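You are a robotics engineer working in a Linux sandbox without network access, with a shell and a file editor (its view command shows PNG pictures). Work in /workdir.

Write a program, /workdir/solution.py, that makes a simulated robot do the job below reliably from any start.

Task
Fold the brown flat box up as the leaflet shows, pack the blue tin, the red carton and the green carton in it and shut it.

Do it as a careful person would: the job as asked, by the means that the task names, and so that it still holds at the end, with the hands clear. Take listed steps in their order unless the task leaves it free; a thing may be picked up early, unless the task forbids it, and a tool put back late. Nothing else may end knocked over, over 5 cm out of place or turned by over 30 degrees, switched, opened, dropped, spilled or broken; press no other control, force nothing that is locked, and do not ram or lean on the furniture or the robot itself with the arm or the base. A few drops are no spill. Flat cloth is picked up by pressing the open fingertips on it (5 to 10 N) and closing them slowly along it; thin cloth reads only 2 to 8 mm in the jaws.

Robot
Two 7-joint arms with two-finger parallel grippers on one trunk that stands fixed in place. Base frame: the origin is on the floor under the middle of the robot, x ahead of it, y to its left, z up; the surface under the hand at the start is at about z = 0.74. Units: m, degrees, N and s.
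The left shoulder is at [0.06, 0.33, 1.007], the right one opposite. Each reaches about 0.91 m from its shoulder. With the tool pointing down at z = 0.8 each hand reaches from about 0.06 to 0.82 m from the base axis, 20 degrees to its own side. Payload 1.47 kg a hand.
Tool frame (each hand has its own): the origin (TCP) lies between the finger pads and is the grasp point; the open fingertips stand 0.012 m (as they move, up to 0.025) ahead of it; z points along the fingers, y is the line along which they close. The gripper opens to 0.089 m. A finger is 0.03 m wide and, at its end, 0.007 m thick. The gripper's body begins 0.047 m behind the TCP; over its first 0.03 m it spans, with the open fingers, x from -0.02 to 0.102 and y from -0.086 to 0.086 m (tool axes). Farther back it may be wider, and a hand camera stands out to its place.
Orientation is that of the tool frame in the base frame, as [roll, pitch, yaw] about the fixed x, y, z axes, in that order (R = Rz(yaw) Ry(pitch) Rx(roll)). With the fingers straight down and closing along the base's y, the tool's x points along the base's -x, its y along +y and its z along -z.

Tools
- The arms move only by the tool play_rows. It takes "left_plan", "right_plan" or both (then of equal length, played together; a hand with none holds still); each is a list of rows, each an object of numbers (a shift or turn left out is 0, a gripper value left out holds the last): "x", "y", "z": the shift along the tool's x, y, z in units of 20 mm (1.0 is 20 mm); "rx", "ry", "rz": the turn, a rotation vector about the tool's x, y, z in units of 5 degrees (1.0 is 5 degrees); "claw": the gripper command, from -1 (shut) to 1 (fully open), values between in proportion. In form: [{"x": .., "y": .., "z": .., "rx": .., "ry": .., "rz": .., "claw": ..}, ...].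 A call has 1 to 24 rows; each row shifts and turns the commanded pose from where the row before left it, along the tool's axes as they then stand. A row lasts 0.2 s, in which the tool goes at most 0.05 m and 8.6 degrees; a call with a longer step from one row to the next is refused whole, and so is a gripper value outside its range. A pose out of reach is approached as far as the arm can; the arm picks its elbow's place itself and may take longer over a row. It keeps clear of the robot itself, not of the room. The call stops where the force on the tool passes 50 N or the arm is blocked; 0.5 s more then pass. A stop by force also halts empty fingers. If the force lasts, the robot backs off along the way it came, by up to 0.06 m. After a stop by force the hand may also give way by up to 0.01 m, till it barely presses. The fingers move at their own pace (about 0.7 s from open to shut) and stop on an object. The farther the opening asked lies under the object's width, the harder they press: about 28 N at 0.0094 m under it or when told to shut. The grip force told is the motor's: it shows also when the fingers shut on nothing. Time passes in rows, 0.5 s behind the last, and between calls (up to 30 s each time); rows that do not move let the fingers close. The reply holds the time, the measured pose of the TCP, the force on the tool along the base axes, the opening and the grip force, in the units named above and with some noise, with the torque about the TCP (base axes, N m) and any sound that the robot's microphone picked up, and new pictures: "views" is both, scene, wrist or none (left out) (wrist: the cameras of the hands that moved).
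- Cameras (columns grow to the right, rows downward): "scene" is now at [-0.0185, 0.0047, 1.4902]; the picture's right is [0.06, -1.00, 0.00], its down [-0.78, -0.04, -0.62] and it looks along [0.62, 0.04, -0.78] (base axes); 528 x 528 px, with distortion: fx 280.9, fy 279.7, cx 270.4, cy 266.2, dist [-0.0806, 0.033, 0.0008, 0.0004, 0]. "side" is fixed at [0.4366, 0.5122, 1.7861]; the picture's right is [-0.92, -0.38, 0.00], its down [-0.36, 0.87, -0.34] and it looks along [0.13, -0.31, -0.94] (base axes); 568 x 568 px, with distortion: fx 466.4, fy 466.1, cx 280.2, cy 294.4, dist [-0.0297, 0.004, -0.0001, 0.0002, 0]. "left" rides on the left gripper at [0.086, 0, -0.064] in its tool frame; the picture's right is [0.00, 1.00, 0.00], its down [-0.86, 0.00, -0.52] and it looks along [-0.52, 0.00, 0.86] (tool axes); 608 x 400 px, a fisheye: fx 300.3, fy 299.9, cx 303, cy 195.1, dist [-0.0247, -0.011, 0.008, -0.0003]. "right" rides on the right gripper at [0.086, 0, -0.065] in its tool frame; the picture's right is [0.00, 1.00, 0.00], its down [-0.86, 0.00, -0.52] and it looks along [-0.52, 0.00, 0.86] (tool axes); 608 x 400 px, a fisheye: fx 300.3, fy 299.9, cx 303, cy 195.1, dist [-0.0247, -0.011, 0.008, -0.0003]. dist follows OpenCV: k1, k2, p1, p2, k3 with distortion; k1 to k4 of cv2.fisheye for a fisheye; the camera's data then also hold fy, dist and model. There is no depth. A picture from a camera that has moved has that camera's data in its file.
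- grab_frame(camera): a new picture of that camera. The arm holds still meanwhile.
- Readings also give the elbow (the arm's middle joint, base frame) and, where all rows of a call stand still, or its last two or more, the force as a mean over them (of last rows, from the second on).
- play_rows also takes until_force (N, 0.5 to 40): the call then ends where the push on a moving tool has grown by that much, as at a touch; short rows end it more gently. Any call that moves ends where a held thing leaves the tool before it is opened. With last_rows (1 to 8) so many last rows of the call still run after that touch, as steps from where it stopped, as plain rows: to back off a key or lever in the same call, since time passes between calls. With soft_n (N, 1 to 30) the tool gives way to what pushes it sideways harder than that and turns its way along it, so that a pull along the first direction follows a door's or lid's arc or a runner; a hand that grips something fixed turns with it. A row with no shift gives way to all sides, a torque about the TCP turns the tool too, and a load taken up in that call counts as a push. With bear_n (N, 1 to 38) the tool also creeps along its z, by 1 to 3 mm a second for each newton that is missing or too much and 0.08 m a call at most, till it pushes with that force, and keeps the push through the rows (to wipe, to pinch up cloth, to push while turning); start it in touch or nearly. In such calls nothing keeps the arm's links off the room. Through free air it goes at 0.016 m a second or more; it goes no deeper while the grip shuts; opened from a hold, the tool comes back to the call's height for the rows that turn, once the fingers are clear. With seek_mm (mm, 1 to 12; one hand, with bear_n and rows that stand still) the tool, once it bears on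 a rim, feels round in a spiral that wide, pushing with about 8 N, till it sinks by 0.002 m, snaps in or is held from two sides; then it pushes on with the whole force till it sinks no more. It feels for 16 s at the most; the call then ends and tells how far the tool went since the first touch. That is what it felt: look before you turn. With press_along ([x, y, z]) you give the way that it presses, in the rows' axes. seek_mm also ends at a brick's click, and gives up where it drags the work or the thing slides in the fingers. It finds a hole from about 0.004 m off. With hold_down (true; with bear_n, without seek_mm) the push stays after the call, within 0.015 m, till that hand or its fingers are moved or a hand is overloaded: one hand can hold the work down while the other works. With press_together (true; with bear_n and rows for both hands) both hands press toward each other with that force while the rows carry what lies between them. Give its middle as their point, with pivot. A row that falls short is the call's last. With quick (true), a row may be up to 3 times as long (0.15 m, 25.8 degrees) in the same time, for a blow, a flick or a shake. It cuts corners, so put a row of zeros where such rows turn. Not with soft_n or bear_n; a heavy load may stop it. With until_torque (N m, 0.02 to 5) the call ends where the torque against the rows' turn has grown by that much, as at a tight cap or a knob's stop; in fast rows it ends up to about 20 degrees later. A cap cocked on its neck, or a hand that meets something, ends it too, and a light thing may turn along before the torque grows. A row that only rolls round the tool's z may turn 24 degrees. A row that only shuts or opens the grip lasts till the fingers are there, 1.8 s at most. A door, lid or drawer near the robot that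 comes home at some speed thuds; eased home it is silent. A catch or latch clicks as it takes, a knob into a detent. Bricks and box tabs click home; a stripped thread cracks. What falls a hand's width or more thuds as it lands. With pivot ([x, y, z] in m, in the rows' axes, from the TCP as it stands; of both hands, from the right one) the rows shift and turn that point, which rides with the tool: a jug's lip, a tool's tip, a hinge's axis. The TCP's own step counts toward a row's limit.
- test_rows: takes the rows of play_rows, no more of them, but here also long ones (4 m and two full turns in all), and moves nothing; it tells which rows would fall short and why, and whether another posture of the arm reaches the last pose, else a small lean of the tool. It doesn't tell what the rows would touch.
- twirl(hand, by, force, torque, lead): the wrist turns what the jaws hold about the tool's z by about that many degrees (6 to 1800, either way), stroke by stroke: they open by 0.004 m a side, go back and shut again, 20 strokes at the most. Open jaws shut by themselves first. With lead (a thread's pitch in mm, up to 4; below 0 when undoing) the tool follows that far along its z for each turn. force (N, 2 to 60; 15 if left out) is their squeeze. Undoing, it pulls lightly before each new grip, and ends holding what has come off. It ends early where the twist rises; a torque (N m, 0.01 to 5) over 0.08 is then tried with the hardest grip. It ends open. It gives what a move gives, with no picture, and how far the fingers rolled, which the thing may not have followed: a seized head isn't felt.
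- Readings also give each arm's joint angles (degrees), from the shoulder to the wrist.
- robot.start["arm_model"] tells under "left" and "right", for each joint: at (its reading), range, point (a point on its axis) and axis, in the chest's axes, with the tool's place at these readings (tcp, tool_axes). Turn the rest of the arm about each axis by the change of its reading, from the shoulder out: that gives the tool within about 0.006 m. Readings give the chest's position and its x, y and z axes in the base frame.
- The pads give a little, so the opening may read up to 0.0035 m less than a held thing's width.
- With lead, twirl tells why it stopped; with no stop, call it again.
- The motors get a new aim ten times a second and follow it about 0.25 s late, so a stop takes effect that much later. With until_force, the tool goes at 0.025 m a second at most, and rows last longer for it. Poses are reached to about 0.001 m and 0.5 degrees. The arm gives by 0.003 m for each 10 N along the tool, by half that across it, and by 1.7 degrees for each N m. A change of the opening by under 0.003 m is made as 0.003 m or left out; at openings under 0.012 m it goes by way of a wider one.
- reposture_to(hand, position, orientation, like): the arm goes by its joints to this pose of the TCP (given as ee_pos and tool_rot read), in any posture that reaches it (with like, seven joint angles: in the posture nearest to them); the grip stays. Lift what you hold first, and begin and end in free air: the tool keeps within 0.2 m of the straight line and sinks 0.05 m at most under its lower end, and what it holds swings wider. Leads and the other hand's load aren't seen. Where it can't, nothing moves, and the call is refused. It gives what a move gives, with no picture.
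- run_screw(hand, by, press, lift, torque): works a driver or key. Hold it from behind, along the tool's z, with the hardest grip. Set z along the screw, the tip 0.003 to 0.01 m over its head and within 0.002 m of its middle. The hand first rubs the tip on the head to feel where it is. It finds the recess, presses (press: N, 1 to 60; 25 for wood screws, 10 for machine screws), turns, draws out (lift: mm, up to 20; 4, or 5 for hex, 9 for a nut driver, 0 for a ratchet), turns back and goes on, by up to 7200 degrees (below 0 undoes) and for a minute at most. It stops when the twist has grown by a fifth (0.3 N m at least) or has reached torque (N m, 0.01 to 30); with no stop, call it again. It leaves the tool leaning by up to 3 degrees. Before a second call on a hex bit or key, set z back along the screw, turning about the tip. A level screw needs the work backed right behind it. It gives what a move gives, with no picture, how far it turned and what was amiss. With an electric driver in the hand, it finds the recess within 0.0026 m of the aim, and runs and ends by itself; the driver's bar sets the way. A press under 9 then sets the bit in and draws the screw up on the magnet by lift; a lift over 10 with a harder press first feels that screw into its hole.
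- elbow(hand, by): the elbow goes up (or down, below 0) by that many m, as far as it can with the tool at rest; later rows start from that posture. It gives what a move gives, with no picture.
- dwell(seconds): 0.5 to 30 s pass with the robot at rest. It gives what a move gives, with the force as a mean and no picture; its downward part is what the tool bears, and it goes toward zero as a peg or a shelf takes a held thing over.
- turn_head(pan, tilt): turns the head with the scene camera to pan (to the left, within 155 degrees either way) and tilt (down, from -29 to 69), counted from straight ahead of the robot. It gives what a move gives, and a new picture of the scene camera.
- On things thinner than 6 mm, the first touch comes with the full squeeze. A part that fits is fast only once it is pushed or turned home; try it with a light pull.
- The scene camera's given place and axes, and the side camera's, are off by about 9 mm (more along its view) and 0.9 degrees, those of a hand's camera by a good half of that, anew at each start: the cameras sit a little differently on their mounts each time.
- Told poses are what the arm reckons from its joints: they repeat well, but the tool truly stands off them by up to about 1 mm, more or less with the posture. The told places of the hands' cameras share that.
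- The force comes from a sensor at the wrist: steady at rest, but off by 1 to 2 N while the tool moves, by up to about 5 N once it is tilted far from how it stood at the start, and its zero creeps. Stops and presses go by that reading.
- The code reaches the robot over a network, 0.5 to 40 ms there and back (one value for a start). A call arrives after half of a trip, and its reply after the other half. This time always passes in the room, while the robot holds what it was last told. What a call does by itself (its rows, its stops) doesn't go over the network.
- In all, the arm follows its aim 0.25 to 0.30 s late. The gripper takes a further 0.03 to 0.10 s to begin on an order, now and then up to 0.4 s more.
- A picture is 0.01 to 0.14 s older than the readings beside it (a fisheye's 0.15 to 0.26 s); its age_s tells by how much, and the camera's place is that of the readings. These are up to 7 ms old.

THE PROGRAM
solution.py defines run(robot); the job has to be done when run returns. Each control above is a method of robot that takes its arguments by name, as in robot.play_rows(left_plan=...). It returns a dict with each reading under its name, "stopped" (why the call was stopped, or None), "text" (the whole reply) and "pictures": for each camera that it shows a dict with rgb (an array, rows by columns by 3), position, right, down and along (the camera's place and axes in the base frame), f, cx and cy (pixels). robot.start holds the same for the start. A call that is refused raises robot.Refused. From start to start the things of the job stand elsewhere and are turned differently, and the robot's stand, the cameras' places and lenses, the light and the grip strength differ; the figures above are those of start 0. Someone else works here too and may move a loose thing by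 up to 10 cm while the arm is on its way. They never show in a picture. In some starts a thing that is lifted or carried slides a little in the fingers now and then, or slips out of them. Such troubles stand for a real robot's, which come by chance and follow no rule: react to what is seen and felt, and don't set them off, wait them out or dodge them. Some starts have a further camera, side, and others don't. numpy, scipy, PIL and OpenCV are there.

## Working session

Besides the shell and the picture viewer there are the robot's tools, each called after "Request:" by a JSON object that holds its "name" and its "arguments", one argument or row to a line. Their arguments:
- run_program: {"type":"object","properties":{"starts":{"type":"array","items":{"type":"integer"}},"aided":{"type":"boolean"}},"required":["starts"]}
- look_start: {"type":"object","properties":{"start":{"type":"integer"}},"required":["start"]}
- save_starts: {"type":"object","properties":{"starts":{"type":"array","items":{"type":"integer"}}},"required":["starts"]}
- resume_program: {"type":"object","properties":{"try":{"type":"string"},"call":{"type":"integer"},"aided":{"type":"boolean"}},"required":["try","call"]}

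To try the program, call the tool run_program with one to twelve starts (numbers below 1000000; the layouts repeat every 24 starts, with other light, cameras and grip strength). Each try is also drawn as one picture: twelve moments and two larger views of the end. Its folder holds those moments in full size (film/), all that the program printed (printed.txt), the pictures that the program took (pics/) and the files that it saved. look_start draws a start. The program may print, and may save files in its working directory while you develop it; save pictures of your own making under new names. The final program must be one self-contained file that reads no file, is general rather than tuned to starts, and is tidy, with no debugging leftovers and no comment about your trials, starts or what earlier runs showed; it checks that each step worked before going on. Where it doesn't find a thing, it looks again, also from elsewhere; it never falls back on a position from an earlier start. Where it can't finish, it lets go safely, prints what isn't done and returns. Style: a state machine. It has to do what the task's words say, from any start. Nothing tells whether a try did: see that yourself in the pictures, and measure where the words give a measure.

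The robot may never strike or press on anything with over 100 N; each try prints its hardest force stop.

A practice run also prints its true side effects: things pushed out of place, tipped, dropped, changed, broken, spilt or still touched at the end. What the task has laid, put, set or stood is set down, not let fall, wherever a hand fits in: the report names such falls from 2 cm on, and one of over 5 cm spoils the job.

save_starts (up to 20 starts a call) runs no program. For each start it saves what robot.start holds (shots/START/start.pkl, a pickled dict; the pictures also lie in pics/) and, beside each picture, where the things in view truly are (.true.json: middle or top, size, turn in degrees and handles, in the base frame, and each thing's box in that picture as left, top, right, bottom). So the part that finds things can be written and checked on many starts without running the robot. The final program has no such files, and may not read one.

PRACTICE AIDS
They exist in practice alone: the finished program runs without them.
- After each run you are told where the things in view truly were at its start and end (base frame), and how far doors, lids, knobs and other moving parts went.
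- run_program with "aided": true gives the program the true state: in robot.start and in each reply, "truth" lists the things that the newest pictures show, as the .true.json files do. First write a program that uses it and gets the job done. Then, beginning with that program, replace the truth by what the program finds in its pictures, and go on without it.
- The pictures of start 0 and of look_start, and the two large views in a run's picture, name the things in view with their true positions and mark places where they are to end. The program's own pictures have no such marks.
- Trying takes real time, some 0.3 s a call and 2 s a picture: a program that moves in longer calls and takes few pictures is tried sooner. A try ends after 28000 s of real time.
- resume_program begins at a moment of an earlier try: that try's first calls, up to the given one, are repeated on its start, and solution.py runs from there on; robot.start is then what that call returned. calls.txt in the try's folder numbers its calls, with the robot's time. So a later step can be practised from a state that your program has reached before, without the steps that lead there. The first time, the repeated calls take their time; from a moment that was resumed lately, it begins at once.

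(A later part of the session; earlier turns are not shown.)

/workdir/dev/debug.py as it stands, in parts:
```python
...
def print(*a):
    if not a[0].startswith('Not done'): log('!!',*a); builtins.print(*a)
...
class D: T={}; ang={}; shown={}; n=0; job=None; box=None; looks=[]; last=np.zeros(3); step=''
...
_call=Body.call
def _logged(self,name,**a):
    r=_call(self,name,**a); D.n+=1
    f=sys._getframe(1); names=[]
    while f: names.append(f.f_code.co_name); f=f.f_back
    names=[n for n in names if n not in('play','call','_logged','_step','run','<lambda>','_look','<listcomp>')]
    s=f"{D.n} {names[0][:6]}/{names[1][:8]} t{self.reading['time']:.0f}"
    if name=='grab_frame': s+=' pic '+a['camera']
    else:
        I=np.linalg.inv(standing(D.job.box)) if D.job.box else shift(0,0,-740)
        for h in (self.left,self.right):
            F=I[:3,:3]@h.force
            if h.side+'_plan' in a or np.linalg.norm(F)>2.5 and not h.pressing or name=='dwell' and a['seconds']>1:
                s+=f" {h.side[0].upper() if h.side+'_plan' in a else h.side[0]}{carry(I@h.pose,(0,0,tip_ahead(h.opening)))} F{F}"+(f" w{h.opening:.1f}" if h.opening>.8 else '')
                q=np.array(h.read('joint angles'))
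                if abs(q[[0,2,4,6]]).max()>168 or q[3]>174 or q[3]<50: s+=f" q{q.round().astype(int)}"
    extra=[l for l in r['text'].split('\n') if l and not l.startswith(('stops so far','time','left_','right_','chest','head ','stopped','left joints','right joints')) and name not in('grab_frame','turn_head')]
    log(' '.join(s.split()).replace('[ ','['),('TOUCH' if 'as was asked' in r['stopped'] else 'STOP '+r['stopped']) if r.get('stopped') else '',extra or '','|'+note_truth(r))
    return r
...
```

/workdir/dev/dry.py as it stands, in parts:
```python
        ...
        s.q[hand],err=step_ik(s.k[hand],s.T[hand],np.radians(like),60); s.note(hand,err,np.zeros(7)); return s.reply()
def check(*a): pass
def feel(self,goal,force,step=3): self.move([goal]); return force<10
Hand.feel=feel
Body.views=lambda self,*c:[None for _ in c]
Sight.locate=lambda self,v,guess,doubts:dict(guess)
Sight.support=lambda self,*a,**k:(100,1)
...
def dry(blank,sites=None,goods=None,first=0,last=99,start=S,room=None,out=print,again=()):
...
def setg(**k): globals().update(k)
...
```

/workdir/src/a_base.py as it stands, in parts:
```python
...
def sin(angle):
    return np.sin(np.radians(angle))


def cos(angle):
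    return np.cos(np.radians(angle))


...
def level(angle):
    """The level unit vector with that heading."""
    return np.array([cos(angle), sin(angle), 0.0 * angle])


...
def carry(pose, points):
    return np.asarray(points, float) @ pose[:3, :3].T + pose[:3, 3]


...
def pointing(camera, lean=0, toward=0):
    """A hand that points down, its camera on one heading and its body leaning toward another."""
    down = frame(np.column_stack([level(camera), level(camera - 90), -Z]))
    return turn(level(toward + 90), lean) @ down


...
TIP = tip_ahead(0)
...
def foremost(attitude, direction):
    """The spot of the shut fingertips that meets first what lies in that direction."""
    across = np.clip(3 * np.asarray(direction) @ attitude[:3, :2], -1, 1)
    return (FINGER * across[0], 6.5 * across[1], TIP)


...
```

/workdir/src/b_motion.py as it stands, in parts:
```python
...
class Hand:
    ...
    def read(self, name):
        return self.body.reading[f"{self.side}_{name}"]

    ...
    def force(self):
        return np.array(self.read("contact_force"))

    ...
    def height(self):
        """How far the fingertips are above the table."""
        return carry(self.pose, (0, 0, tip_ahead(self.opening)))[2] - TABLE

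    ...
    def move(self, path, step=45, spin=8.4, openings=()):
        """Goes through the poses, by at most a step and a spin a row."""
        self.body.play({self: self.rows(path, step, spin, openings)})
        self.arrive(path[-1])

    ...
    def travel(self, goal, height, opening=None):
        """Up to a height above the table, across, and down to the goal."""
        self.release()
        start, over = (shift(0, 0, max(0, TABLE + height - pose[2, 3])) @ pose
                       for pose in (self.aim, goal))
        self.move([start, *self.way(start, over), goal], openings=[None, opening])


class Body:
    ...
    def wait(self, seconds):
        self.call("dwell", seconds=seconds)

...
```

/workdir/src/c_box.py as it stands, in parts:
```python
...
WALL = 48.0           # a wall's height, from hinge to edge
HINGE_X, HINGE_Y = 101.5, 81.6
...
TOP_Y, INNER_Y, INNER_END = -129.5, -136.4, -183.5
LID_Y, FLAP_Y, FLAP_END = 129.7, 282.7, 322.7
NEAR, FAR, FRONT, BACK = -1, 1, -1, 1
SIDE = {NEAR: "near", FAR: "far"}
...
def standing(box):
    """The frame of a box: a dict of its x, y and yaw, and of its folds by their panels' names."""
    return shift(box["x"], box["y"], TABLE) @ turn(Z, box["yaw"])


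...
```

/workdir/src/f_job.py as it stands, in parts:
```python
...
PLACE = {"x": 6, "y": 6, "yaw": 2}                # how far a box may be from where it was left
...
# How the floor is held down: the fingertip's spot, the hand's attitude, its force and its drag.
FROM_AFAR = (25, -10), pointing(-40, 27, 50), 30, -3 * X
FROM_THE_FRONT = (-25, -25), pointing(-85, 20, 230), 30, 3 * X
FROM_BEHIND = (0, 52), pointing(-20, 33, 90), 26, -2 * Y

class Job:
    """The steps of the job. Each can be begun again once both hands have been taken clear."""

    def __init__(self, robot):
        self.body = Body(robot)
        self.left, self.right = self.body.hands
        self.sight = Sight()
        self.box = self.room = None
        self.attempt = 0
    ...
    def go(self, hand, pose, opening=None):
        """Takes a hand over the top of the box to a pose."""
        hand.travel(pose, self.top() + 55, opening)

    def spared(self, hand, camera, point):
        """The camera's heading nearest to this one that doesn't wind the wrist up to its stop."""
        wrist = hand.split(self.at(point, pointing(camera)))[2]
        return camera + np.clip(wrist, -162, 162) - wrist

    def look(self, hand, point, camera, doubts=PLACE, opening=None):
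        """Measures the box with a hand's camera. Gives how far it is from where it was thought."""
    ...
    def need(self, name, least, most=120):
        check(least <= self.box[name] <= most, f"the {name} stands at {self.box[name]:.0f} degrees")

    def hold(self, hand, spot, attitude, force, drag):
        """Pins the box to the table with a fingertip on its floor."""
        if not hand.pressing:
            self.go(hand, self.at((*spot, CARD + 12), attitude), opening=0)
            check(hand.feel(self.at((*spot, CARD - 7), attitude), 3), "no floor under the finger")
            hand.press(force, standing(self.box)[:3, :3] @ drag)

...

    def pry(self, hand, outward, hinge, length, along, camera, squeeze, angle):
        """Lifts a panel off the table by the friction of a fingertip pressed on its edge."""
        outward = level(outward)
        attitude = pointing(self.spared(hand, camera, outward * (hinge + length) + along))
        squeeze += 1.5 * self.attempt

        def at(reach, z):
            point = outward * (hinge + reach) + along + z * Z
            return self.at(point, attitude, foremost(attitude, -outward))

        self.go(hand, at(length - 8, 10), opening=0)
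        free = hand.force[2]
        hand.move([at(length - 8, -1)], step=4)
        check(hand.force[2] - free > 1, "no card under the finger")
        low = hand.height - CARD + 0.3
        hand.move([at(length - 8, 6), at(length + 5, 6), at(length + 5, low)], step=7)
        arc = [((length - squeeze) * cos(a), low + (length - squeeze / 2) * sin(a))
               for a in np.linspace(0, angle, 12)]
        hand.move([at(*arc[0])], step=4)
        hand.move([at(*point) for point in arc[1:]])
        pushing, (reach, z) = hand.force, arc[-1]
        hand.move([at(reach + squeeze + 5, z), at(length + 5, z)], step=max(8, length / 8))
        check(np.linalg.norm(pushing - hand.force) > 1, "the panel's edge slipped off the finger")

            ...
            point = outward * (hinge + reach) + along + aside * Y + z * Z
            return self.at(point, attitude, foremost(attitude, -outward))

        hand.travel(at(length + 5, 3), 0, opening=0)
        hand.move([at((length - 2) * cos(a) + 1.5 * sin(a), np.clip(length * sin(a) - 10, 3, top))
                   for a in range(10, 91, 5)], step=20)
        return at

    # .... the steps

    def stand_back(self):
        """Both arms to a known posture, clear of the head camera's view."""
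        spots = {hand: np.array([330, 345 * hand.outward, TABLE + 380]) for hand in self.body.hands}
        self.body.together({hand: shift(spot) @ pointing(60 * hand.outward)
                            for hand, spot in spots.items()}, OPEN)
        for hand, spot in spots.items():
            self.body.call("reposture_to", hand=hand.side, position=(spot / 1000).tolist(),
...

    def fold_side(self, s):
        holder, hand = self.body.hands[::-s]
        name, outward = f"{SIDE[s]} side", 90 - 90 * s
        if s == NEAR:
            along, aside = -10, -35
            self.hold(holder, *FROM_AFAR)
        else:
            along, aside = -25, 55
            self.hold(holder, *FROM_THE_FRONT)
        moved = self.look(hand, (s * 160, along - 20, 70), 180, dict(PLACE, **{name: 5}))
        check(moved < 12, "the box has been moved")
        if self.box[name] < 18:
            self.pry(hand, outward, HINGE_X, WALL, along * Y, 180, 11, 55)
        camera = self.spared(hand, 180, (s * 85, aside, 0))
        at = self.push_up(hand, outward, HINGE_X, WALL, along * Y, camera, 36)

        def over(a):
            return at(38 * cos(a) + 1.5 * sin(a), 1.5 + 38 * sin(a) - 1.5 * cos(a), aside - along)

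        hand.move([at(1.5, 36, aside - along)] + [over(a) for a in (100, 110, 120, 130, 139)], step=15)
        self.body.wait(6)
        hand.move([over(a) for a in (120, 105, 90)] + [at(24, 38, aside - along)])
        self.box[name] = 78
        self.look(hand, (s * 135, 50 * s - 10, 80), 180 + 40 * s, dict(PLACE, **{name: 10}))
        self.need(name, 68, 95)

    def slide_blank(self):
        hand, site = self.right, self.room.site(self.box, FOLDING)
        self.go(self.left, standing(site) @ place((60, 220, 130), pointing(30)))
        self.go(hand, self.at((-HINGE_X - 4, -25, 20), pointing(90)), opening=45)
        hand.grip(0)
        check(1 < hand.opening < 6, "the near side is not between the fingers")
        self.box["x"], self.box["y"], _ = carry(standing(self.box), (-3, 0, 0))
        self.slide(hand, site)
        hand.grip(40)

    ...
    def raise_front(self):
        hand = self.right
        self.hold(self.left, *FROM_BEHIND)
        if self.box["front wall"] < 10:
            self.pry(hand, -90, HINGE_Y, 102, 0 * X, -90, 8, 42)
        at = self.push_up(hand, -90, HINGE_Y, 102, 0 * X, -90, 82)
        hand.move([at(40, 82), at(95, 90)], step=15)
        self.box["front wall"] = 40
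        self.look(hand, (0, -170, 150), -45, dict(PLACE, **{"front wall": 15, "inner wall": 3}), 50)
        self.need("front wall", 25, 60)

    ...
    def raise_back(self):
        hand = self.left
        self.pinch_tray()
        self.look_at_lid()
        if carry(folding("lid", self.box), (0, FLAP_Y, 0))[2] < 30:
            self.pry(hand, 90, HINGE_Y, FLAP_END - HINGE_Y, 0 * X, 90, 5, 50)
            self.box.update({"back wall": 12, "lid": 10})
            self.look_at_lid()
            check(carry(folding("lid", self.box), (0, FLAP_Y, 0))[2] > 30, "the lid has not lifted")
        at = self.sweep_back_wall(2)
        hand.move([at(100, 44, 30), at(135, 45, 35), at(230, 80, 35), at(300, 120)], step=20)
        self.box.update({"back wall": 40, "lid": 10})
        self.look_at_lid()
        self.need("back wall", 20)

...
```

```bash
cd /workdir; ./L - '^X|!!|STOP' | sed 's/ (the readings.*//' | cut -c1-200
```

```text
## /workdir/runs/039_start0
X the box is not seen where it was
X down a0.1 z0.1 along53.9 up-1.5 N0.1 T-2.7 Fy-0.0 tilt0.1 H[-11.1  -2.1  29.3] box[0.1 0.2]
X push a0.2 z0.6 along48.3 up-1.1 N9.0 T0.1 Fy-1.7 tilt0.7 H[-11.7  -2.1  29.8] box[0.3 0.1]
X push a2.2 z1.9 along48.1 up-1.4 N17.6 T0.7 Fy-3.2 tilt1.7 H[-11.7  -1.9  29.7] box[0.1 0.2]
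X arc3 a3.6 z3.4 along48.3 up-1.2 N16.6 T1.9 Fy-2.4 tilt1.5 H[-11.9  -2.   29.9] box[-0.3  0.4]
X arc6 a5.9 z5.2 along48.2 up-1.3 N16.8 T2.4 Fy-2.4 tilt1.5 H[-12.1  -1.8  29.9] box[-0.3  0.4]
X arc9 a8.4 z7.0 along47.8 up-1.5 N16.6 T3.4 Fy-2.2 tilt1.5 H[-11.7  -1.7  29.6] box[-0.2  0.5]
X arc12 a11.2 z9.5 along47.6 up-1.3 N16.1 T4.4 Fy-2.6 tilt1.5 H[-12.   -1.8  29.9] box[-0.1  0.7]
X arc16 a14.7 z12.4 along47.6 up-1.3 N15.6 T5.5 Fy-1.9 tilt1.5 H[-11.6  -1.6  29.3] box[-0.1  0.7]
X arc20 a18.3 z15.3 along47.5 up-1.2 N14.4 T5.2 Fy-1.2 tilt1.5 H[-12.1  -1.6  29.9] box[-0.1  0.7]
X arc25 a23.3 z19.3 along47.6 up-1.2 N14.0 T5.5 Fy-1.0 tilt1.5 H[-11.8  -1.7  29.7] box[-0.1  0.7]
X arc30 a29.1 z23.4 along47.4 up-1.3 N13.2 T5.6 Fy-0.5 tilt1.4 H[-12.1  -1.6  29.9] box[-0.1  0.7]
X arc40 a38.4 z30.1 along47.7 up-1.3 N11.5 T4.8 Fy0.2 tilt1.3 H[-11.6  -1.6  29.7] box[-0.1  0.7]
X end a14.6 z34.5 along62.9 up17.8 N-0.1 T0.4 Fy-0.3 tilt0.0 H[-10.5  -1.3  29. ] box[-0.1  0.7]
## /workdir/runs/039_start1
X the box is not seen where it was
X down a0.1 z-0.0 along53.3 up-1.6 N-0.5 T-1.3 Fy-0.1 tilt0.2 H[-6.1 -1.  29.2] box[0. 0.]
X push a1.1 z0.8 along48.1 up-1.6 N8.5 T0.2 Fy-0.5 tilt1.0 H[-6.9 -1.6 29.8] box[0. 0.]
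X push a1.4 z1.0 along48.1 up-1.7 N13.2 T0.0 Fy-1.2 tilt1.6 H[-7.  -1.5 29.5] box[0. 0.]
X arc3 a3.2 z2.6 along47.8 up-1.5 N13.6 T1.1 Fy-1.2 tilt1.6 H[-7.  -1.7 29.7] box[0. 0.]
X arc6 a5.7 z4.7 along47.4 up-1.5 N13.4 T2.2 Fy-1.4 tilt1.6 H[-7.  -1.6 29.6] box[0. 0.]
X arc9 a8.2 z6.7 along47.6 up-1.7 N13.2 T2.8 Fy-0.4 tilt1.5 H[-7.  -1.9 29.9] box[0. 0.]
X arc12 a10.3 z8.6 along47.6 up-1.5 N13.4 T3.7 Fy-0.4 tilt1.5 H[-7.1 -1.7 29.9] box[0. 0.]
X arc16 a13.9 z11.3 along47.3 up-1.7 N13.2 T4.8 Fy-0.6 tilt1.5 H[-7.1 -1.6 29.7] box[0. 0.]
X arc20 a18.0 z14.5 along47.2 up-1.7 N12.2 T5.0 Fy-0.4 tilt1.5 H[-7.2 -1.7 29.8] box[-0.   0.2]
X arc25 a23.8 z18.9 along47.1 up-1.8 N10.8 T4.9 Fy-0.6 tilt1.5 H[-6.9 -1.5 29. ] box[-0.   0.2]
X arc30 a28.1 z22.4 along47.1 up-1.5 N10.6 T4.9 Fy-0.3 tilt1.4 H[-7.1 -1.7 29.9] box[-0.   0.2]
X arc40 a39.1 z30.5 along47.4 up-1.2 N9.9 T3.9 Fy-0.0 tilt1.4 H[-7.3 -1.8 30.2] box[-0.   0.2]
X end a14.4 z35.8 along61.8 up19.5 N-0.0 T0.1 Fy0.0 tilt0.2 H[-6.8 -1.4 29.6] box[-0.   0.2]
## /workdir/runs/039_start16
X down a0.0 z0.8 along52.6 up-0.7 N0.6 T-3.5 Fy-1.5 tilt0.0 H[ 7.1 -0.5 29.3] box[0. 0.]
X push a0.0 z0.7 along47.6 up-0.8 N5.9 T-3.8 Fy-2.1 tilt0.2 H[ 7.  -0.5 29.1] box[0. 0.]
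X push a0.0 z0.7 along47.6 up-0.8 N12.1 T-5.1 Fy-2.8 tilt0.7 H[ 7.4 -0.5 28.9] box[0.  0.2]
X push a0.0 z0.7 along47.5 up-0.8 N16.1 T-4.9 Fy-3.8 tilt1.0 H[ 7.3 -0.5 28.7] box[0.  0.2]
X push a0.0 z0.7 along47.5 up-0.8 N18.1 T-4.1 Fy-3.7 tilt1.2 H[ 7.5 -0.7 28.6] box[0.  0.2]
X arc3 a0.1 z0.8 along47.8 up-0.8 N17.3 T-0.5 Fy-1.8 tilt1.3 H[ 7.5 -0.6 28.6] box[0.  0.2]
X arc6 a2.3 z2.6 along47.6 up-0.8 N16.9 T1.3 Fy-1.1 tilt1.4 H[ 7.5 -0.6 28.7] box[0.  0.2]
X arc9 a4.2 z4.1 along47.5 up-0.9 N16.9 T1.9 Fy-0.9 tilt1.4 H[ 7.6 -0.7 28.7] box[0.  0.2]
X arc12 a6.5 z6.1 along47.5 up-0.8 N17.9 T2.7 Fy-1.1 tilt1.5 H[ 7.7 -0.5 28.5] box[0.  0.2]
X arc16 a9.3 z8.4 along47.2 up-0.8 N17.7 T3.7 Fy-0.7 tilt1.5 H[ 7.8 -0.6 28.6] box[0.  0.2]
X arc20 a12.2 z10.9 along47.2 up-0.6 N17.5 T4.5 Fy-0.6 tilt1.5 H[ 7.9 -0.6 28.5] box[0.  0.2]
X arc25 a16.9 z14.8 along47.2 up-0.5 N17.3 T5.8 Fy-1.1 tilt1.5 H[ 8.1 -0.7 28.3] box[0.  0.2]
X arc30 a22.6 z19.1 along47.7 up-0.8 N18.4 T5.6 Fy-2.6 tilt1.5 H[ 7.9 -0.6 28.3] box[0.4 0.2]
X arc40 a34.2 z27.7 along47.6 up-0.6 N18.6 T5.3 Fy-5.0 tilt1.2 H[ 8.2 -0.4 28.2] box[0.4 0.2]
X end a11.4 z34.8 along60.8 up21.7 N-0.2 T0.2 Fy-0.1 tilt-0.1 H[ 7.7 -0.5 28.7] box[0.4 0.2]
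X down a0.1 z-0.0 along53.2 up-1.6 N0.4 T-2.4 Fy0.6 tilt0.2 H[-7.2 -0.5 29.7] box[-0.  0.]
X push a0.1 z0.2 along48.1 up-1.4 N6.8 T-1.0 Fy-0.1 tilt0.7 H[-7.3 -0.6 29.8] box[-0.  0.]
X push a3.5 z3.0 along47.6 up-1.4 N16.1 T1.5 Fy-0.7 tilt1.7 H[-7.6 -0.9 30.1] box[-0.  0.]
X push a0.0 z0.1 along47.6 up-1.4 N18.3 T-1.2 Fy-0.7 tilt2.0 H[-7.6 -0.9 30.1] box[-0.  0.]
X arc3 a1.6 z1.4 along47.5 up-1.4 N19.1 T0.6 Fy-0.8 tilt2.0 H[-7.8 -0.9 30.1] box[-0.  0.]
X arc6 a4.5 z3.8 along47.3 up-1.4 N19.2 T1.6 Fy-0.9 tilt2.0 H[-7.7 -0.7 29.9] box[-0.2 -0. ]
X arc9 a7.1 z6.1 along47.7 up-1.3 N18.9 T2.1 Fy-0.9 tilt2.0 H[-8.2 -1.3 30.7] box[-0.6 -0. ]
X arc12 a9.7 z8.1 along47.3 up-1.4 N19.1 T3.7 Fy-1.1 tilt2.0 H[-8.  -0.7 29.9] box[-0.6  0.2]
X arc16 a12.3 z10.2 along47.3 up-1.4 N18.6 T4.0 Fy-1.1 tilt2.0 H[-8.3 -0.9 30.2] box[-0.8  0.4]
X arc20 a15.5 z12.8 along47.4 up-1.4 N17.7 T5.4 Fy0.1 tilt2.0 H[-8.2 -0.9 30.2] box[-0.8  0.4]
X arc25 a20.9 z17.1 along47.0 up-1.2 N16.8 T5.1 Fy0.2 tilt2.0 H[-8.3 -1.1 30.3] box[-0.8  0.4]
X arc30 a25.9 z21.2 along47.6 up-1.3 N16.6 T5.2 Fy0.1 tilt1.9 H[-8.2 -0.8 30.2] box[-1.   0.4]
X arc40 a35.6 z28.3 along47.5 up-1.0 N15.5 T4.8 Fy0.4 tilt1.8 H[-8.3 -1.  30.2] box[-1.   0.4]
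X end a12.5 z35.0 along61.0 up20.8 N-0.1 T-0.1 Fy-0.0 tilt0.1 H[-7.8 -0.4 29.5] box[-1.   0.4]
## /workdir/runs/039_start18
X the right hand fell short of a pose
X down a0.1 z0.3 along53.2 up-1.3 N-1.4 T-3.6 Fy0.4 tilt-0.1 H[-5.7  0.1 29.9] box[-0.  0.]
X push a0.7 z0.9 along47.8 up-1.2 N5.8 T-0.0 Fy0.3 tilt0.5 H[-5.7 -0.3 29.9] box[-0.  0.]
X push a1.9 z1.6 along47.6 up-1.5 N16.5 T0.4 Fy0.5 tilt1.6 H[-6.  -0.  29.9] box[-0.  0.]
X push a0.4 z0.4 along47.6 up-1.5 N18.0 T-0.8 Fy-0.0 tilt1.8 H[-6.1 -0.2 30.2] box[-0.  0.]
X arc3 a2.0 z1.7 along47.6 up-1.5 N18.6 T0.4 Fy0.2 tilt1.8 H[-6.  -0.3 30.1] box[-0.2 -0.1]
X arc6 a4.4 z3.8 along47.3 up-1.4 N18.5 T1.0 Fy0.5 tilt1.8 H[-6.2 -0.2 29.9] box[-0.2 -0.1]
X arc9 a7.0 z5.9 along47.6 up-1.4 N17.9 T2.3 Fy0.6 tilt1.8 H[-6.2 -0.2 30.2] box[-0.2 -0.1]
X arc12 a9.5 z8.0 along47.2 up-1.3 N17.7 T3.2 Fy0.3 tilt1.8 H[-6.3 -0.4 30.2] box[-0.3  0. ]
X arc16 a12.8 z10.6 along47.2 up-1.3 N17.7 T4.6 Fy0.4 tilt1.9 H[-6.4 -0.4 30.2] box[-0.3  0. ]
X arc20 a16.9 z13.9 along47.2 up-1.4 N17.1 T5.3 Fy-0.0 tilt1.8 H[-6.3 -0.2 29.8] box[-0.6  0.1]
X arc25 a21.7 z17.9 along47.0 up-1.1 N16.1 T5.2 Fy0.1 tilt1.8 H[-6.3  0.1 29.7] box[-0.6  0.1]
X arc30 a27.1 z21.9 along47.2 up-1.2 N15.8 T5.4 Fy0.3 tilt1.7 H[-6.6 -0.1 30.2] box[-0.7  0.2]
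X arc40 a35.9 z28.4 along47.4 up-1.1 N13.8 T5.0 Fy0.6 tilt1.6 H[-6.4 -0.1 29.8] box[-0.7  0.2]
X end a13.0 z35.2 along61.6 up20.4 N-0.3 T0.0 Fy0.3 tilt-0.0 H[-6.3 -0.4 30.2] box[-0.7  0.2]
```

```bash
cd /workdir; head -20 runs/039_start18/log.txt | cut -c1-330; grep -c . runs/039_start18/log.txt; grep -E "press|feel" runs/039_start*/log.txt | cut -c1-140
```

```text
1 togeth/stand_ba t5 L[351.5 308.6 354.2] F[0.5 0.4 -0.1] w88.8 R[350.7 -310.6 347.9] F[0. -0.5 0. ] w88.8   |
2 togeth/stand_ba t7 L[329.9 344. 369.5] F[0.9 0.1 0.1] w88.8 R[329.7 -344.5 369.2] F[0.1 -0.4 -0.1] w88.8   |
3 stand_/<module> t8   |
4 stand_/<module> t9   |
5 wait/views t10   |
6 views/<module> t10 pic scene   |
7 move/travel t15 L[23.6 -11.4 15.2] F[0.3 -0.3 -0.1]   |
8 feel/hold t17 L[23.8 -11.4 5.2] F[0.4 0.5 0.8] TOUCH  |
9 press/hold t18 L[23.6 -11.5 3.5] F[-5.5 -0.8 29.4]   |
10 press/hold t19 L[23.6 -11.5 3.6] F[5.3 -1.2 26.1]   |
11 press/hold t21 L[23.7 -11.5 3.5] F[6.8 0.3 28.5]   |
12 move/travel t27 R[-118.8 -83.8 115.6] F[0.1 -0. 0. ] w88.8   |
13 move/travel t27 R[-118.8 -83.9 115.6] F[0.2 0.1 0. ] w88.8  ['right hand out of reach, approached as far as the arm can: row 1 (row 1: the arm would meet the other arm; short by 0.025 m and 8.0 degrees)'] |
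X the right hand fell short of a pose
14 move/let_go t28 R[-118.8 -83.9 115.7] F[0.1 0.1 0.1] w88.8  ['right hand out of reach, approached as far as the arm can: row 1 (row 1: the arm would meet the other arm; short by 0.014 m and 0.0 degrees)'] |
15 move/let_go t30 L[29.4 7.6 39.1] F[0.2 -0.1 -0.2]   | box[-2.5  1.  -0.3]
16 togeth/stand_ba t35 L[-207. 63.9 368.6] F[-0.5 0.3 -0.1] w88.8 R[209. -486.7 368.2] F[-0. -0.3 0.1] w88.8   |
17 stand_/<module> t36   |
18 stand_/<module> t37   |
19 move/travel t42 R[73. -213.5 165.6] F[-0.1 -0.3 0.1]   | box[-0.1 -0.1  0. ]
66
runs/039_start0/log.txt:8 feel/hold t15 L[23.6 -10.7 5.1] F[-0.2 -0.4 1.2] TOUCH  |
runs/039_start0/log.txt:9 press/hold t17 L[23.8 -10.6 3.5] F[-5.6 3.3 29. ]   |
runs/039_start0/log.txt:10 press/hold t18 L[23.8 -10.6 3.6] F[4.3 -1.1 26.9]   |
runs/039_start0/log.txt:11 press/hold t20 L[23.8 -10.6 3.6] F[4.8 -0.4 29.9]   |
runs/039_start0/log.txt:12 press/hold t21 L[23.9 -10.4 3.6] F[8.8 -1.7 28.4]   |
runs/039_start0/log.txt:25 feel/hold t51 R[-23.5 -29.1 7.5] F[0.2 0.4 0.8] TOUCH  |
runs/039_start0/log.txt:26 press/hold t53 R[-23.4 -29.1 6.3] F[-9.3 -1.8 23.3]   |
runs/039_start1/log.txt:8 feel/hold t16 L[24.2 -9.5 4.8] F[-0.2 0.1 0.7] TOUCH  |
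runs/039_start1/log.txt:9 press/hold t17 L[24.4 -9.2 3.2] F[-5.9 1.8 28.2]   |
runs/039_start1/log.txt:10 press/hold t19 L[24.3 -9.2 3.3] F[4.5 -0.5 26.8]   |
runs/039_start1/log.txt:11 press/hold t20 L[24.4 -9.2 3.3] F[5. -0.4 28.4]   |
runs/039_start1/log.txt:12 press/hold t22 L[24.3 -9.3 3.3] F[7.5 -0.3 28.9]   |
runs/039_start1/log.txt:25 feel/hold t49 R[-25.2 -23.4 7.5] F[0. -0.5 1.5] TOUCH  |
runs/039_start1/log.txt:26 press/hold t50 R[-25.3 -23.5 6.5] F[-3.2 -7.2 27.2]   |
runs/039_start1/log.txt:27 press/hold t52 R[-25.3 -23.6 6.5] F[-5.7 -4.6 29.1]   |
runs/039_start1/log.txt:28 press/hold t53 R[-25.3 -23.6 6.6] F[-6.8 -3.2 30.1]   |
runs/039_start1/log.txt:29 press/hold t54 R[-25.3 -23.5 6.7] F[-6.6 -1.6 29.5]   |
runs/039_start16/log.txt:8 feel/hold t16 L[24.6 -9. 5.1] F[-0.3 -0.1 0.9] TOUCH  |
runs/039_start16/log.txt:9 press/hold t17 L[24.7 -9. 3.4] F[-5. 1.3 29.6]   |
runs/039_start16/log.txt:10 press/hold t19 L[24.8 -9. 3.5] F[4. -1.4 26.8]   |
runs/039_start16/log.txt:11 press/hold t20 L[24.8 -9. 3.5] F[5.8 -0.2 29.9]   |
runs/039_start16/log.txt:12 press/hold t21 L[24.8 -9. 3.5] F[7.1 -0.5 29.4]   |
runs/039_start16/log.txt:41 feel/hold t68 R[-25.7 -25.1 8.1] F[-0.3 -0. 1.3] TOUCH  |
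runs/039_start16/log.txt:42 press/hold t70 R[-25.7 -25.1 7.1] F[-3.5 -5.7 26.2]   |
runs/039_start16/log.txt:43 press/hold t71 R[-25.6 -25. 7.1] F[-6.6 -5.7 30.8]   |
runs/039_start16/log.txt:44 press/hold t72 R[-25.6 -25.1 7.1] F[-6.9 -3. 29.6]   |
runs/039_start16/log.txt:45 press/hold t74 R[-25.6 -25.1 7.1] F[-8.1 -2.5 30.7]   |
runs/039_start18/log.txt:8 feel/hold t17 L[23.8 -11.4 5.2] F[0.4 0.5 0.8] TOUCH  |
runs/039_start18/log.txt:9 press/hold t18 L[23.6 -11.5 3.5] F[-5.5 -0.8 29.4]   |
runs/039_start18/log.txt:10 press/hold t19 L[23.6 -11.5 3.6] F[5.3 -1.2 26.1]   |
runs/039_start18/log.txt:11 press/hold t21 L[23.7 -11.5 3.5] F[6.8 0.3 28.5]   |
runs/039_start18/log.txt:21 feel/hold t48 R[-24. -24. 8.] F[-0.2 0.1 0.4] TOUCH  |
runs/039_start18/log.txt:22 press/hold t49 R[-24. -23.8 6.6] F[0.4 -8.3 27.5]   |
runs/039_start18/log.txt:23 press/hold t50 R[-24. -23.8 6.8] F[-3. -3.4 27.6]   |
runs/039_start18/log.txt:24 press/hold t52 R[-24. -23.8 6.9] F[-4.7 -2.9 29.8]   |
runs/039_start18/log.txt:25 press/hold t53 R[-24.2 -23.8 6.9] F[-5.9 -0.2 29.9]   |
```

```bash
cd /workdir
python3 - <<'E'
def sub(f,a,b,n=1):
    s=open(f).read(); assert s.count(a)>=1,(f,a); open(f,'w').write(s.replace(a,b) if n==0 else s.replace(a,b,n))
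s=open('src/f_job.py').read()
a=s.index('    def pry('); b=s.index('    # .... the steps')
s=s[:a]+'''    def pry(self, hand, outward, hinge, length, along, camera, force, angle):
        """Lifts a panel off the table by the friction of a fingertip pressed on its edge."""
        outward = level(outward)
        attitude = pointing(self.spared(hand, camera, outward * (hinge + length) + along))
        spot, away = foremost(attitude, -outward), standing(self.box)[:3, :3] @ outward

        def at(reach, z):
            return self.at(outward * (hinge + reach) + along + z * Z, attitude, spot)

        self.go(hand, at(length + 8, 12), opening=0)
        free, reach, low = hand.force, length + 8, -2
        hand.move([at(reach, 4), at(reach, low)], step=2)
        for push in range(6):
            missing, bearing = force - (hand.force - free) @ away, hand.force[2] - free[2]
            if missing < 1.5:
                break
            reach -= min(0.65 * missing, 6) + 5 * (push == 0)
            low += min(0.4 * (bearing - 2), 3) if bearing > 0.7 else -0.5 - hand.height
            hand.move([at(reach, low)], step=2)
        check(missing < 0.3 * force, "the panel's edge is not felt")
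        off = (carry(hand.pose, spot) - carry(at(length - 0.4, 0), spot)) @ away
        hand.move([at(reach * cos(a), low + (length + reach) / 2 * sin(a))
                   for a in np.linspace(0, angle, 21)[1:]])
        lifted = np.linalg.norm(hand.force - free) > 1.2
        hand.move([hand.aim, at(length + 8, hand.height)], step=max(8, length / 8))
        self.box["x"], self.box["y"], _ = carry(standing(self.box), off * outward)
        check(lifted, "the panel's edge slipped off the finger")

    def push_up(self, hand, outward, hinge, length, along, camera, top):
        """Pushes a panel whose edge is off the table upright. Gives the finger's poses."""
        outward = level(outward)
        attitude = pointing(self.spared(hand, camera, outward * (hinge + length) + along))

        def at(reach, z, aside=0):
            point = outward * (hinge + reach) + along + aside * Y + z * Z
            return self.at(point, attitude, foremost(attitude, -outward))

        hand.travel(at(length + 8, 16), 0, opening=0)
        hand.move([at(length + 8, 5)], step=4)
        hand.move([at((length - 2) * cos(a) + 1.5 * sin(a), np.clip(length * sin(a) - 10, 5, top))
                   for a in range(10, 91, 5)], step=20)
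        return at

'''+s[b:]
open('src/f_job.py','w').write(s)
sub('src/f_job.py','along * Y, 180, 11, 55)','along * Y, 180, 16, 55)')
sub('src/f_job.py','0 * X, -90, 8, 42)','0 * X, -90, 10, 42)')
sub('src/f_job.py','0 * X, 90, 5, 50)','0 * X, 90, 6, 50)')
sub('src/f_job.py','30, -3 * X','30, -6 * X')
sub('src/f_job.py','30, 3 * X','30, 6 * X')
sub('src/f_job.py','''        self.body.wait(6)
        hand.move([over(a) for a in (120, 105, 90)] + [at(24, 38, aside - along)])
        self.box[name] = 78
        self.look(hand, (s * 135, 50 * s - 10, 80), 180 + 40 * s, dict(PLACE, **{name: 10}))
        self.need(name, 68, 95)
''','''        self.body.wait(6)
        pushing = hand.force
        hand.move([over(a) for a in (120, 105, 90)] + [at(24, 38, aside - along)])
        check(np.linalg.norm(pushing - hand.force) > 1.5, f"the {name} was not felt")
        self.box[name] = 78
''')
sub('dev/debug.py',"    r=_call(self,name,**a); D.n+=1\n","    r=_call(self,name,**a); D.n+=1\n    open('joints.txt','a').write(f\"{D.n} {' '.join(str(q) for h in('left','right') for q in [*self.reading[h+'_joint angles'],self.reading[h+'_grip_width']])}\\n\")\n")
sub('dev/dry.py',"def check(*a): pass","""def check(*a): pass
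_pry=Job.pry
def pry(self,hand,outward,hinge,length,along,camera,force,angle):
    b=dict(self.box); _pry(self,hand,outward,hinge,length,along,camera,0,angle); self.box=b
Job.pry=pry""")
E
sed -n 1,200p dev/kin.py; sed -n 1,30p dev/layouts.py
```

```text
import sys,pickle; sys.path.insert(0,'/workdir/src')
from a_base import *
np.set_printoptions(precision=1,suppress=True,linewidth=200)
def rod(a,t):
    K=np.array([[0,-a[2],a[1]],[a[2],0,-a[0]],[-a[1],a[0],0]]); return np.eye(3)+np.sin(t)*K+(1-np.cos(t))*K@K
class Kin:
    def __init__(s,start,side):
        m=start['arm_model'][side]; c=np.array(start['chest position'])*1000
        s.q0=np.radians(m['at']); s.ax=np.array(m['axis']); s.ax/=np.linalg.norm(s.ax,axis=1)[:,None]; s.pt=np.array(m['point'])*1000+c
        s.T=frame(Rotation.from_matrix(np.array(m['tool_axes']).T).as_matrix(),np.array(m['tcp'])*1000+c); s.rng=np.radians(m['range']); s.side=side
    def fk(s,q):
        R=np.eye(3); p=np.zeros(3); A=[];P=[]
        for i in range(7):
            A.append(R@s.ax[i]); P.append(R@s.pt[i]+p); r=rod(s.ax[i],q[i]-s.q0[i]); p=p+R@(s.pt[i]-r@s.pt[i]); R=R@r
        return frame(R,p)@s.T,np.array(A),np.array(P)
    def ik(s,T,q=None,it=60):
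        if q is None:
            sg=1 if s.side=='right' else -1
            w=T[:3,3]-T[:3,2]*247-s.pt[0]; az=heading(w)
            q=np.radians([sg*az+15,0,-15,110,0,70,-sg*wrap(heading(T[:3,0])-az)])
        q=q.copy()
        for k in range(it):
            F,A,P=s.fk(q); e=np.r_[(T[:3,3]-F[:3,3])/300,Rotation.from_matrix(T[:3,:3]@F[:3,:3].T).as_rotvec()]
            if np.linalg.norm(e)<1e-4 and k>8: break
            J=np.r_[np.cross(A,F[:3,3]-P).T/300,A.T]; Ji=J.T@np.linalg.inv(J@J.T+1e-4*np.eye(6))
            mid=s.rng.mean(1); half=(s.rng[:,1]-s.rng[:,0])/2; u=(q-mid)/half
            g=-0.3*u**9; g[2]+=-0.1*(q[2]+0.3)
            d=Ji@e+(np.eye(7)-Ji@J)@g*(k<it-10)
            q=np.clip(q+d*min(1,0.3/np.abs(d).max()),s.rng[:,0],s.rng[:,1])
        return q,np.linalg.norm(e)*300
    def balls(s,q,w=0):
        T,A,P=s.fk(q)
        B=[(carry(T,p),r) for p,r in hand_balls(w)]
        B+=[(P[5],58)]+[(P[5]+np.sign(A[4]@(P[3]-P[5]))*A[4]*d,48) for d in (70,140,210,280)]+[(P[3],60)]
        B+=[(P[1]+(P[3]-P[1])*f,58) for f in (0,.33,.66)]+[(P[0]-Z*d,65) for d in (80,160,240)]
        return np.array([b[0] for b in B]),np.array([b[1] for b in B])
def hand_balls(w=0):
    t=tip_ahead(w); B=[]
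    for sg in (1,-1):
        B+=[((0,sg*(w/2+4),t-20),14),((0,sg*(w/2+14),t-52),20),((0,sg*26,-72),26)]
    return B+[((86,0,-68),24),((55,0,-105),18),((0,0,-110),42),((0,0,-165),42),((0,0,-210),44),((0,0,-250),44)]
def gap(a,b):
    d=np.linalg.norm(a[0][:,None]-b[0][None],axis=2)-a[1][:,None]-b[1][None]; i=np.unravel_index(d.argmin(),d.shape); return d.min(),i
S=pickle.load(open('/workdir/shots/16/start.pkl','rb'))
K={'L':Kin(S,'left'),'R':Kin(S,'right')}
if __name__=='__main__':
    for i in (0,15):
        s=pickle.load(open(f'/workdir/shots/{i}/start.pkl','rb'))
        print(K['R'].fk(np.radians(s['right_joint angles']))[0][:3,3],s['right_ee_pos'])
    for x in (200,260,300,600,700,750,800):
        q,e=K['L'].ik(place((x,330,740),pointing(90))); print(x,np.degrees(q),round(e,1))
import sys; sys.path.insert(0,'/workdir')
from vis import *; from mont import mont
import json
ims=[]
for s in range(24):
    c=loadpic(f'shots/{s}/pics/000_side.png')
    S=0.0033
    im=ortho(c,[0.95,0.75,0.741],[0,-S,0],[-S,0,0],380,260)
    def px(x,y): return (int((0.75-y)/S),int((0.95-x)/S))
    for x in (0.2,0.4,0.6,0.8): cv2.line(im,px(x,0.75),px(x,-0.5),(0,255,255),1)
    for y in (-0.2,0,0.2,0.4,0.6): cv2.line(im,px(0.1,y),px(0.95,y),(0,255,255) if y else (0,0,255),1)
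    cv2.circle(im,px(0.06,-0.33),int(0.70/S),(255,0,0),1)
    cv2.putText(im,str(s),(5,20),0,0.7,(0,0,255),2)
    ims.append(im)
cv2.imwrite('v/a.png',np.vstack([np.hstack(ims[i*4:i*4+4]) for i in range(6)]))
```

```bash
cd /workdir; sed -i 's/hand.move(\[hand.aim, at(length + 8, hand.height)\]/hand.move([at(length + 8, hand.height)]/' src/f_job.py
cat > dev/t9.py <<'E'
from dry import *
import dry as DR
BL=[(608,269,26),(471,168,-6),(583,199,29),(454,130,4),(396,151,17),(475,50,38),(378,166,-34),(390,242,17),(407,108,3),(358,163,-20),(420,204,-5),(470,171,34),(351,159,-5),(542,232,10),(398,168,14),(404,93,4),(449,211,0),(425,197,0),(457,169,-37),(440,173,33),(476,165,16),(442,202,-20),(435,167,-16),(379,110,-16)]
if __name__=='__main__':
  L=[0,5,6,7,9,12,16,18,21,23]; print(' '*22,*[f'{s:9d}' for s in L])
  for lean,tw,rel,cam in ((27,50,0,-90),(27,50,1,-90),(35,50,1,-90),(35,70,1,-90),(35,70,1,-60),(35,90,1,-90),(42,60,1,-90)):
    for again in ((),(1,)):
      o=''
      for s in L:
        t=tw-rel*min(BL[s][2],0); DR.setg(FROM_AFAR=((25,-10),pointing(t+cam,lean,t),30,-6*X))
        r=dry(BL[s],((440,210,4),(440,105,4)),last=1,out=lambda *a:0,again=again)[1]
        o+=f" {r['gap'][0]:4d}/{r['lim'][0]:2d}{r['lim'][1]}{r['lim'][2]}"+('E' if r['err'][0]>1 else '')
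      print(f'{lean} {tw} {rel} {cam} {len(again)}'.ljust(22),o)
E
cd dev && time python3 t9.py
```

```text
                               0         5         6         7         9        12        16        18        21        23
27 50 0 -90 0             66/26r7   65/13r7   13/48l4   50/39l4   13/46l4   49/40l4   41/57l4   10/58r4   23/56l4   48/43r4
27 50 0 -90 1             61/21r7   65/12r7   13/41r4   51/37l4   13/38r4   49/36r4   40/42r4    9/45r4   23/43r4   48/36r4
27 50 1 -90 0             66/26r7   65/13r7   -1/42l4   50/39l4   13/39l4   46/38l4   41/57l4  -13/58l4   14/55l4   34/43r4
27 50 1 -90 1             61/21r7   65/12r7   -1/39l4   51/37l4   13/37l4   46/36l4   40/42r4  -14/45r4   14/43r4   34/36r4
35 50 1 -90 0             79/26r7   76/13r7   13/46l4   77/43l4   13/43l4   73/43l4   61/57l4    5/58r4   31/56l4   64/43r4
35 50 1 -90 1             79/21r7   76/12r7   13/41l4   78/39l4   13/38r4   73/36r4   60/42r4    4/45r4   31/43r4   62/36r4
35 70 1 -90 0             71/26r7   46/13r7   -4/38l4   61/35l4   13/35l4   54/34l4   52/53l4  -16/53l4   17/51l4   38/41l4
35 70 1 -90 1             71/21r7   68/12r7   -4/34l4   61/31l4   13/32l4   54/31l4   50/42r4  -17/43l4   17/42l4   37/35l4
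35 70 1 -60 0             77/26r7   46/13r7   -4/38l4   62/35l4   13/35l4   55/34l4   51/53l4  -17/53l4   17/51l4   38/41l4
35 70 1 -60 1             74/21r7   79/12r7   -4/34l4   62/31l4   13/32l4   55/31l4   52/42r4  -17/43l4   17/42l4   38/36l4
35 90 1 -90 0             43/26r7   11/13r7  -38/30l4   36/27l4   -5/27l4   27/27l4   29/44l4  -49/44l4  -14/42l4    5/34l4
35 90 1 -90 1             42/21r7   41/12r7  -38/26l4   36/22l4   -5/23l4   27/23l4   27/37l4  -51/36l4  -15/35l4    5/28l4
42 60 1 -90 0             84/26r7   81/13r7   13/45l4   84/42l4   13/42l4   73/42l4   75/57l4   12/58r4   41/56l4   74/43r4
42 60 1 -90 1             84/21r7   81/12r7   13/39l4   84/36l4   13/37l4   73/36r4   74/42r4   10/45r4   40/43r4   72/36r4
real	1m6.710s
user	1m1.968s
sys	0m0.236s
```

```bash
cd /workdir; python3 - <<'E'
def sub(f,a,b,n=1):
    s=open(f).read(); assert s.count(a)>=1,(f,a); open(f,'w').write(s.replace(a,b) if n==0 else s.replace(a,b,n))
s=open('src/f_job.py').read()
a=s.index('    def pry('); b=s.index('    # .... the steps')
s=s[:a]+'''    def across(self, outward, hinge, along, attitude):
        """A finger's poses before a panel, by its reach beyond the hinge and its height."""
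        def at(reach, z, aside=0):
            point = level(outward) * (hinge + reach) + level(outward + 90) * (along + aside) + z * Z
            return self.at(point, attitude, foremost(attitude, -level(outward)))
        return at

    def pry(self, hand, at, length, force, angle):
        """Lifts a panel off the table by the friction of a fingertip pressed on its edge."""
        self.go(hand, at(length + 8, 12), opening=0)
        away = (at(1, 0) - at(0, 0))[:3, 3]
        free, reach, low = hand.force, length + 8, -2
        hand.move([at(reach, 4), at(reach, low)], step=2)
        for push in range(6):
            missing, bearing = force - (hand.force - free) @ away, hand.force[2] - free[2]
            if missing < 1.5:
                break
            reach -= min(0.65 * missing, 6) + 5 * (push == 0)
            low += min(0.4 * (bearing - 2), 3) if bearing > 0.7 else -0.5 - hand.height
            hand.move([at(reach, low)], step=2)
        check(missing < 0.3 * force, "the panel's edge is not felt")
        off = (hand.pose - at(length - 0.4, 0))[:3] @ (0, 0, TIP, 1) @ away
        hand.move([at(reach * cos(a), low + (length + reach) / 2 * sin(a))
                   for a in np.linspace(0, angle, 21)[1:]])
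        lifted = np.linalg.norm(hand.force - free) > 1.2
        hand.move([at(length + 8, hand.height)], step=max(8, length / 8))
        self.box["x"], self.box["y"], _ = standing(self.box)[:3, 3] + off * away
        check(lifted, "the panel's edge slipped off the finger")

    def push_up(self, hand, at, length, top):
        """Pushes a panel whose edge is off the table upright."""
        hand.travel(at(length + 8, 16), 0, opening=0)
        hand.move([at(length + 8, 6)], step=4)
        hand.move([at((length - 2) * cos(a) + 1.5 * sin(a), np.clip(length * sin(a) - 10, 6, top))
                   for a in range(10, 91, 5)], step=20)

'''+s[b:]
a=s.index('    def fold_side('); b=s.index('    def slide_blank(')
s=s[:a]+'''    def fold_side(self, s):
        holder, hand = self.body.hands[::-s]
        name = f"{SIDE[s]} side"
        if s == NEAR:
            along, aside, lean = 10, 25, np.clip(LEANS[0] - self.box["yaw"] / 2, 0, LEANS[1])
            self.hold(holder, *FROM_AFAR)
        else:
            along, aside, lean = -25, 80, 0
            self.hold(holder, *FROM_THE_FRONT)
        moved = self.look(hand, (s * 160, -45 - 2 * lean, 70), 180, dict(PLACE, **{name: 5}))
        check(moved < 12, "the box has been moved")
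        camera = self.spared(hand, self.spared(hand, 180, (s * 150, s * along, 0)),
                             (s * 85, s * (along + aside), 0))
        at = self.across(90 - 90 * s, HINGE_X, along, pointing(camera, lean, -90))

        def over(a):
            return at(38 * cos(a) + 1.5 * sin(a), 1.5 + 38 * sin(a) - 1.5 * cos(a), aside)

        if self.box[name] < 18:
            self.pry(hand, at, WALL, 16, 55)
        self.push_up(hand, at, WALL, 36)
        hand.move([at(1.5, 36, aside)] + [over(a) for a in (100, 110, 120, 130, 139)], step=15)
        self.body.wait(6)
        pushing = hand.force
        hand.move([over(a) for a in (120, 105, 90)] + [at(24, 38, aside)])
        check(np.linalg.norm(pushing - hand.force) > 1.5, f"the {name} was not felt")
        self.box[name] = 78

'''+s[b:]
s=s.replace('''        if self.box["front wall"] < 10:
            self.pry(hand, -90, HINGE_Y, 102, 0 * X, -90, 10, 42)
        at = self.push_up(hand, -90, HINGE_Y, 102, 0 * X, -90, 82)
''','''        at = self.across(-90, HINGE_Y, 0, pointing(self.spared(hand, -90, (0, INNER_END, 0))))
        if self.box["front wall"] < 10:
            self.pry(hand, at, 102, 10, 42)
        self.push_up(hand, at, 102, 82)
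''').replace('''self.pry(hand, 90, HINGE_Y, FLAP_END - HINGE_Y, 0 * X, 90, 6, 50)''','''self.pry(hand, self.across(90, HINGE_Y, 0, pointing(90)), FLAP_END - HINGE_Y, 6, 50)''')
s=s.replace('class Job:','LEANS = 0, 0\nclass Job:')
open('src/f_job.py','w').write(s)
sub('src/a_base.py','''    across = np.clip(3 * np.asarray(direction) @ attitude[:3, :2], -1, 1)
''','''    across = np.clip(3 * np.asarray(direction) @ attitude[:3, :2], -1, 1)
''')
sub('dev/dry.py',"""def pry(self,hand,outward,hinge,length,along,camera,force,angle):
    b=dict(self.box); _pry(self,hand,outward,hinge,length,along,camera,0,angle); self.box=b""","""def pry(self,hand,at,length,force,angle):
    b=dict(self.box); _pry(self,hand,lambda r,z:at(r-8,z),length,0,angle); self.box=b""")
E
cat > dev/t10.py <<'E'
from t9 import *
L=[0,5,6,9,16,18,21,23]; print(' '*22,*[f'{s:17d}' for s in L])
for lean,tw,cam,LE in ((27,50,-90,(0,0)),(35,40,-90,(0,0)),(35,40,-90,(4,20)),(35,20,-90,(4,20)),(35,40,-90,(8,25))):
    o=''
    for s in L:
        DR.setg(FROM_AFAR=((25,-10),pointing(tw+cam,lean,tw),30,-6*X),LEANS=LE)
        r=dry(BL[s],((440,210,4),(440,105,4)),last=1,out=lambda *a:0,again=(1,))[1]
        o+=f" {str(r['gap']).replace(' ','')}{r['lim'][0]:2d}{r['lim'][1]}{r['lim'][2]}".rjust(18)+('E' if r['err'][0]>1 else '')
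    print(f'{lean} {tw} {cam} {LE}'.ljust(22),o)
E
cd dev && time python3 t10.py
```

```text
                                       0                 5                 6                 9                16                18                21                23
27 50 -90 (0, 0)        (61,13,11,15)21r7   (65,2,2,16)14r7  (13,22,6,13)41r4  (13,22,6,13)38r4 (40,14,11,15)42r4  (9,14,11,15)44r4 (23,14,11,15)43r4 (48,13,11,15)35r4
35 40 -90 (0, 0)        (81,14,11,15)21r7   (79,2,2,16)14r7  (13,22,6,13)41r4  (13,22,6,13)38r4 (63,14,11,15)42r4  (21,17,11,8)44r4  (37,20,11,8)43r4 (73,14,11,15)35r4
35 40 -90 (4, 20)       (81,14,11,15)21r7   (79,2,2,16)14r7   (8,22,6,13)38r4  (28,22,6,13)36r4 (76,14,11,15)41r4  (28,20,11,8)42r4  (52,20,11,8)41r4   (86,1,1,16)33r4
35 20 -90 (4, 20)       (73,14,11,15)21r7   (83,2,2,16)14r7   (8,22,6,13)38r4  (28,22,6,13)36r4 (74,14,11,15)41r4  (17,20,11,8)42r4  (39,20,11,8)41r4   (88,1,1,16)33r4
35 40 -90 (8, 25)       (81,14,11,15)21r7   (79,2,2,16)14r7   (8,22,6,13)38r4  (33,22,6,13)35r4   (85,1,1,16)41r4  (31,20,11,8)42r4  (57,20,11,8)41r4   (87,1,1,16)33r4
real	0m26.784s
user	0m24.754s
sys	0m0.141s
```

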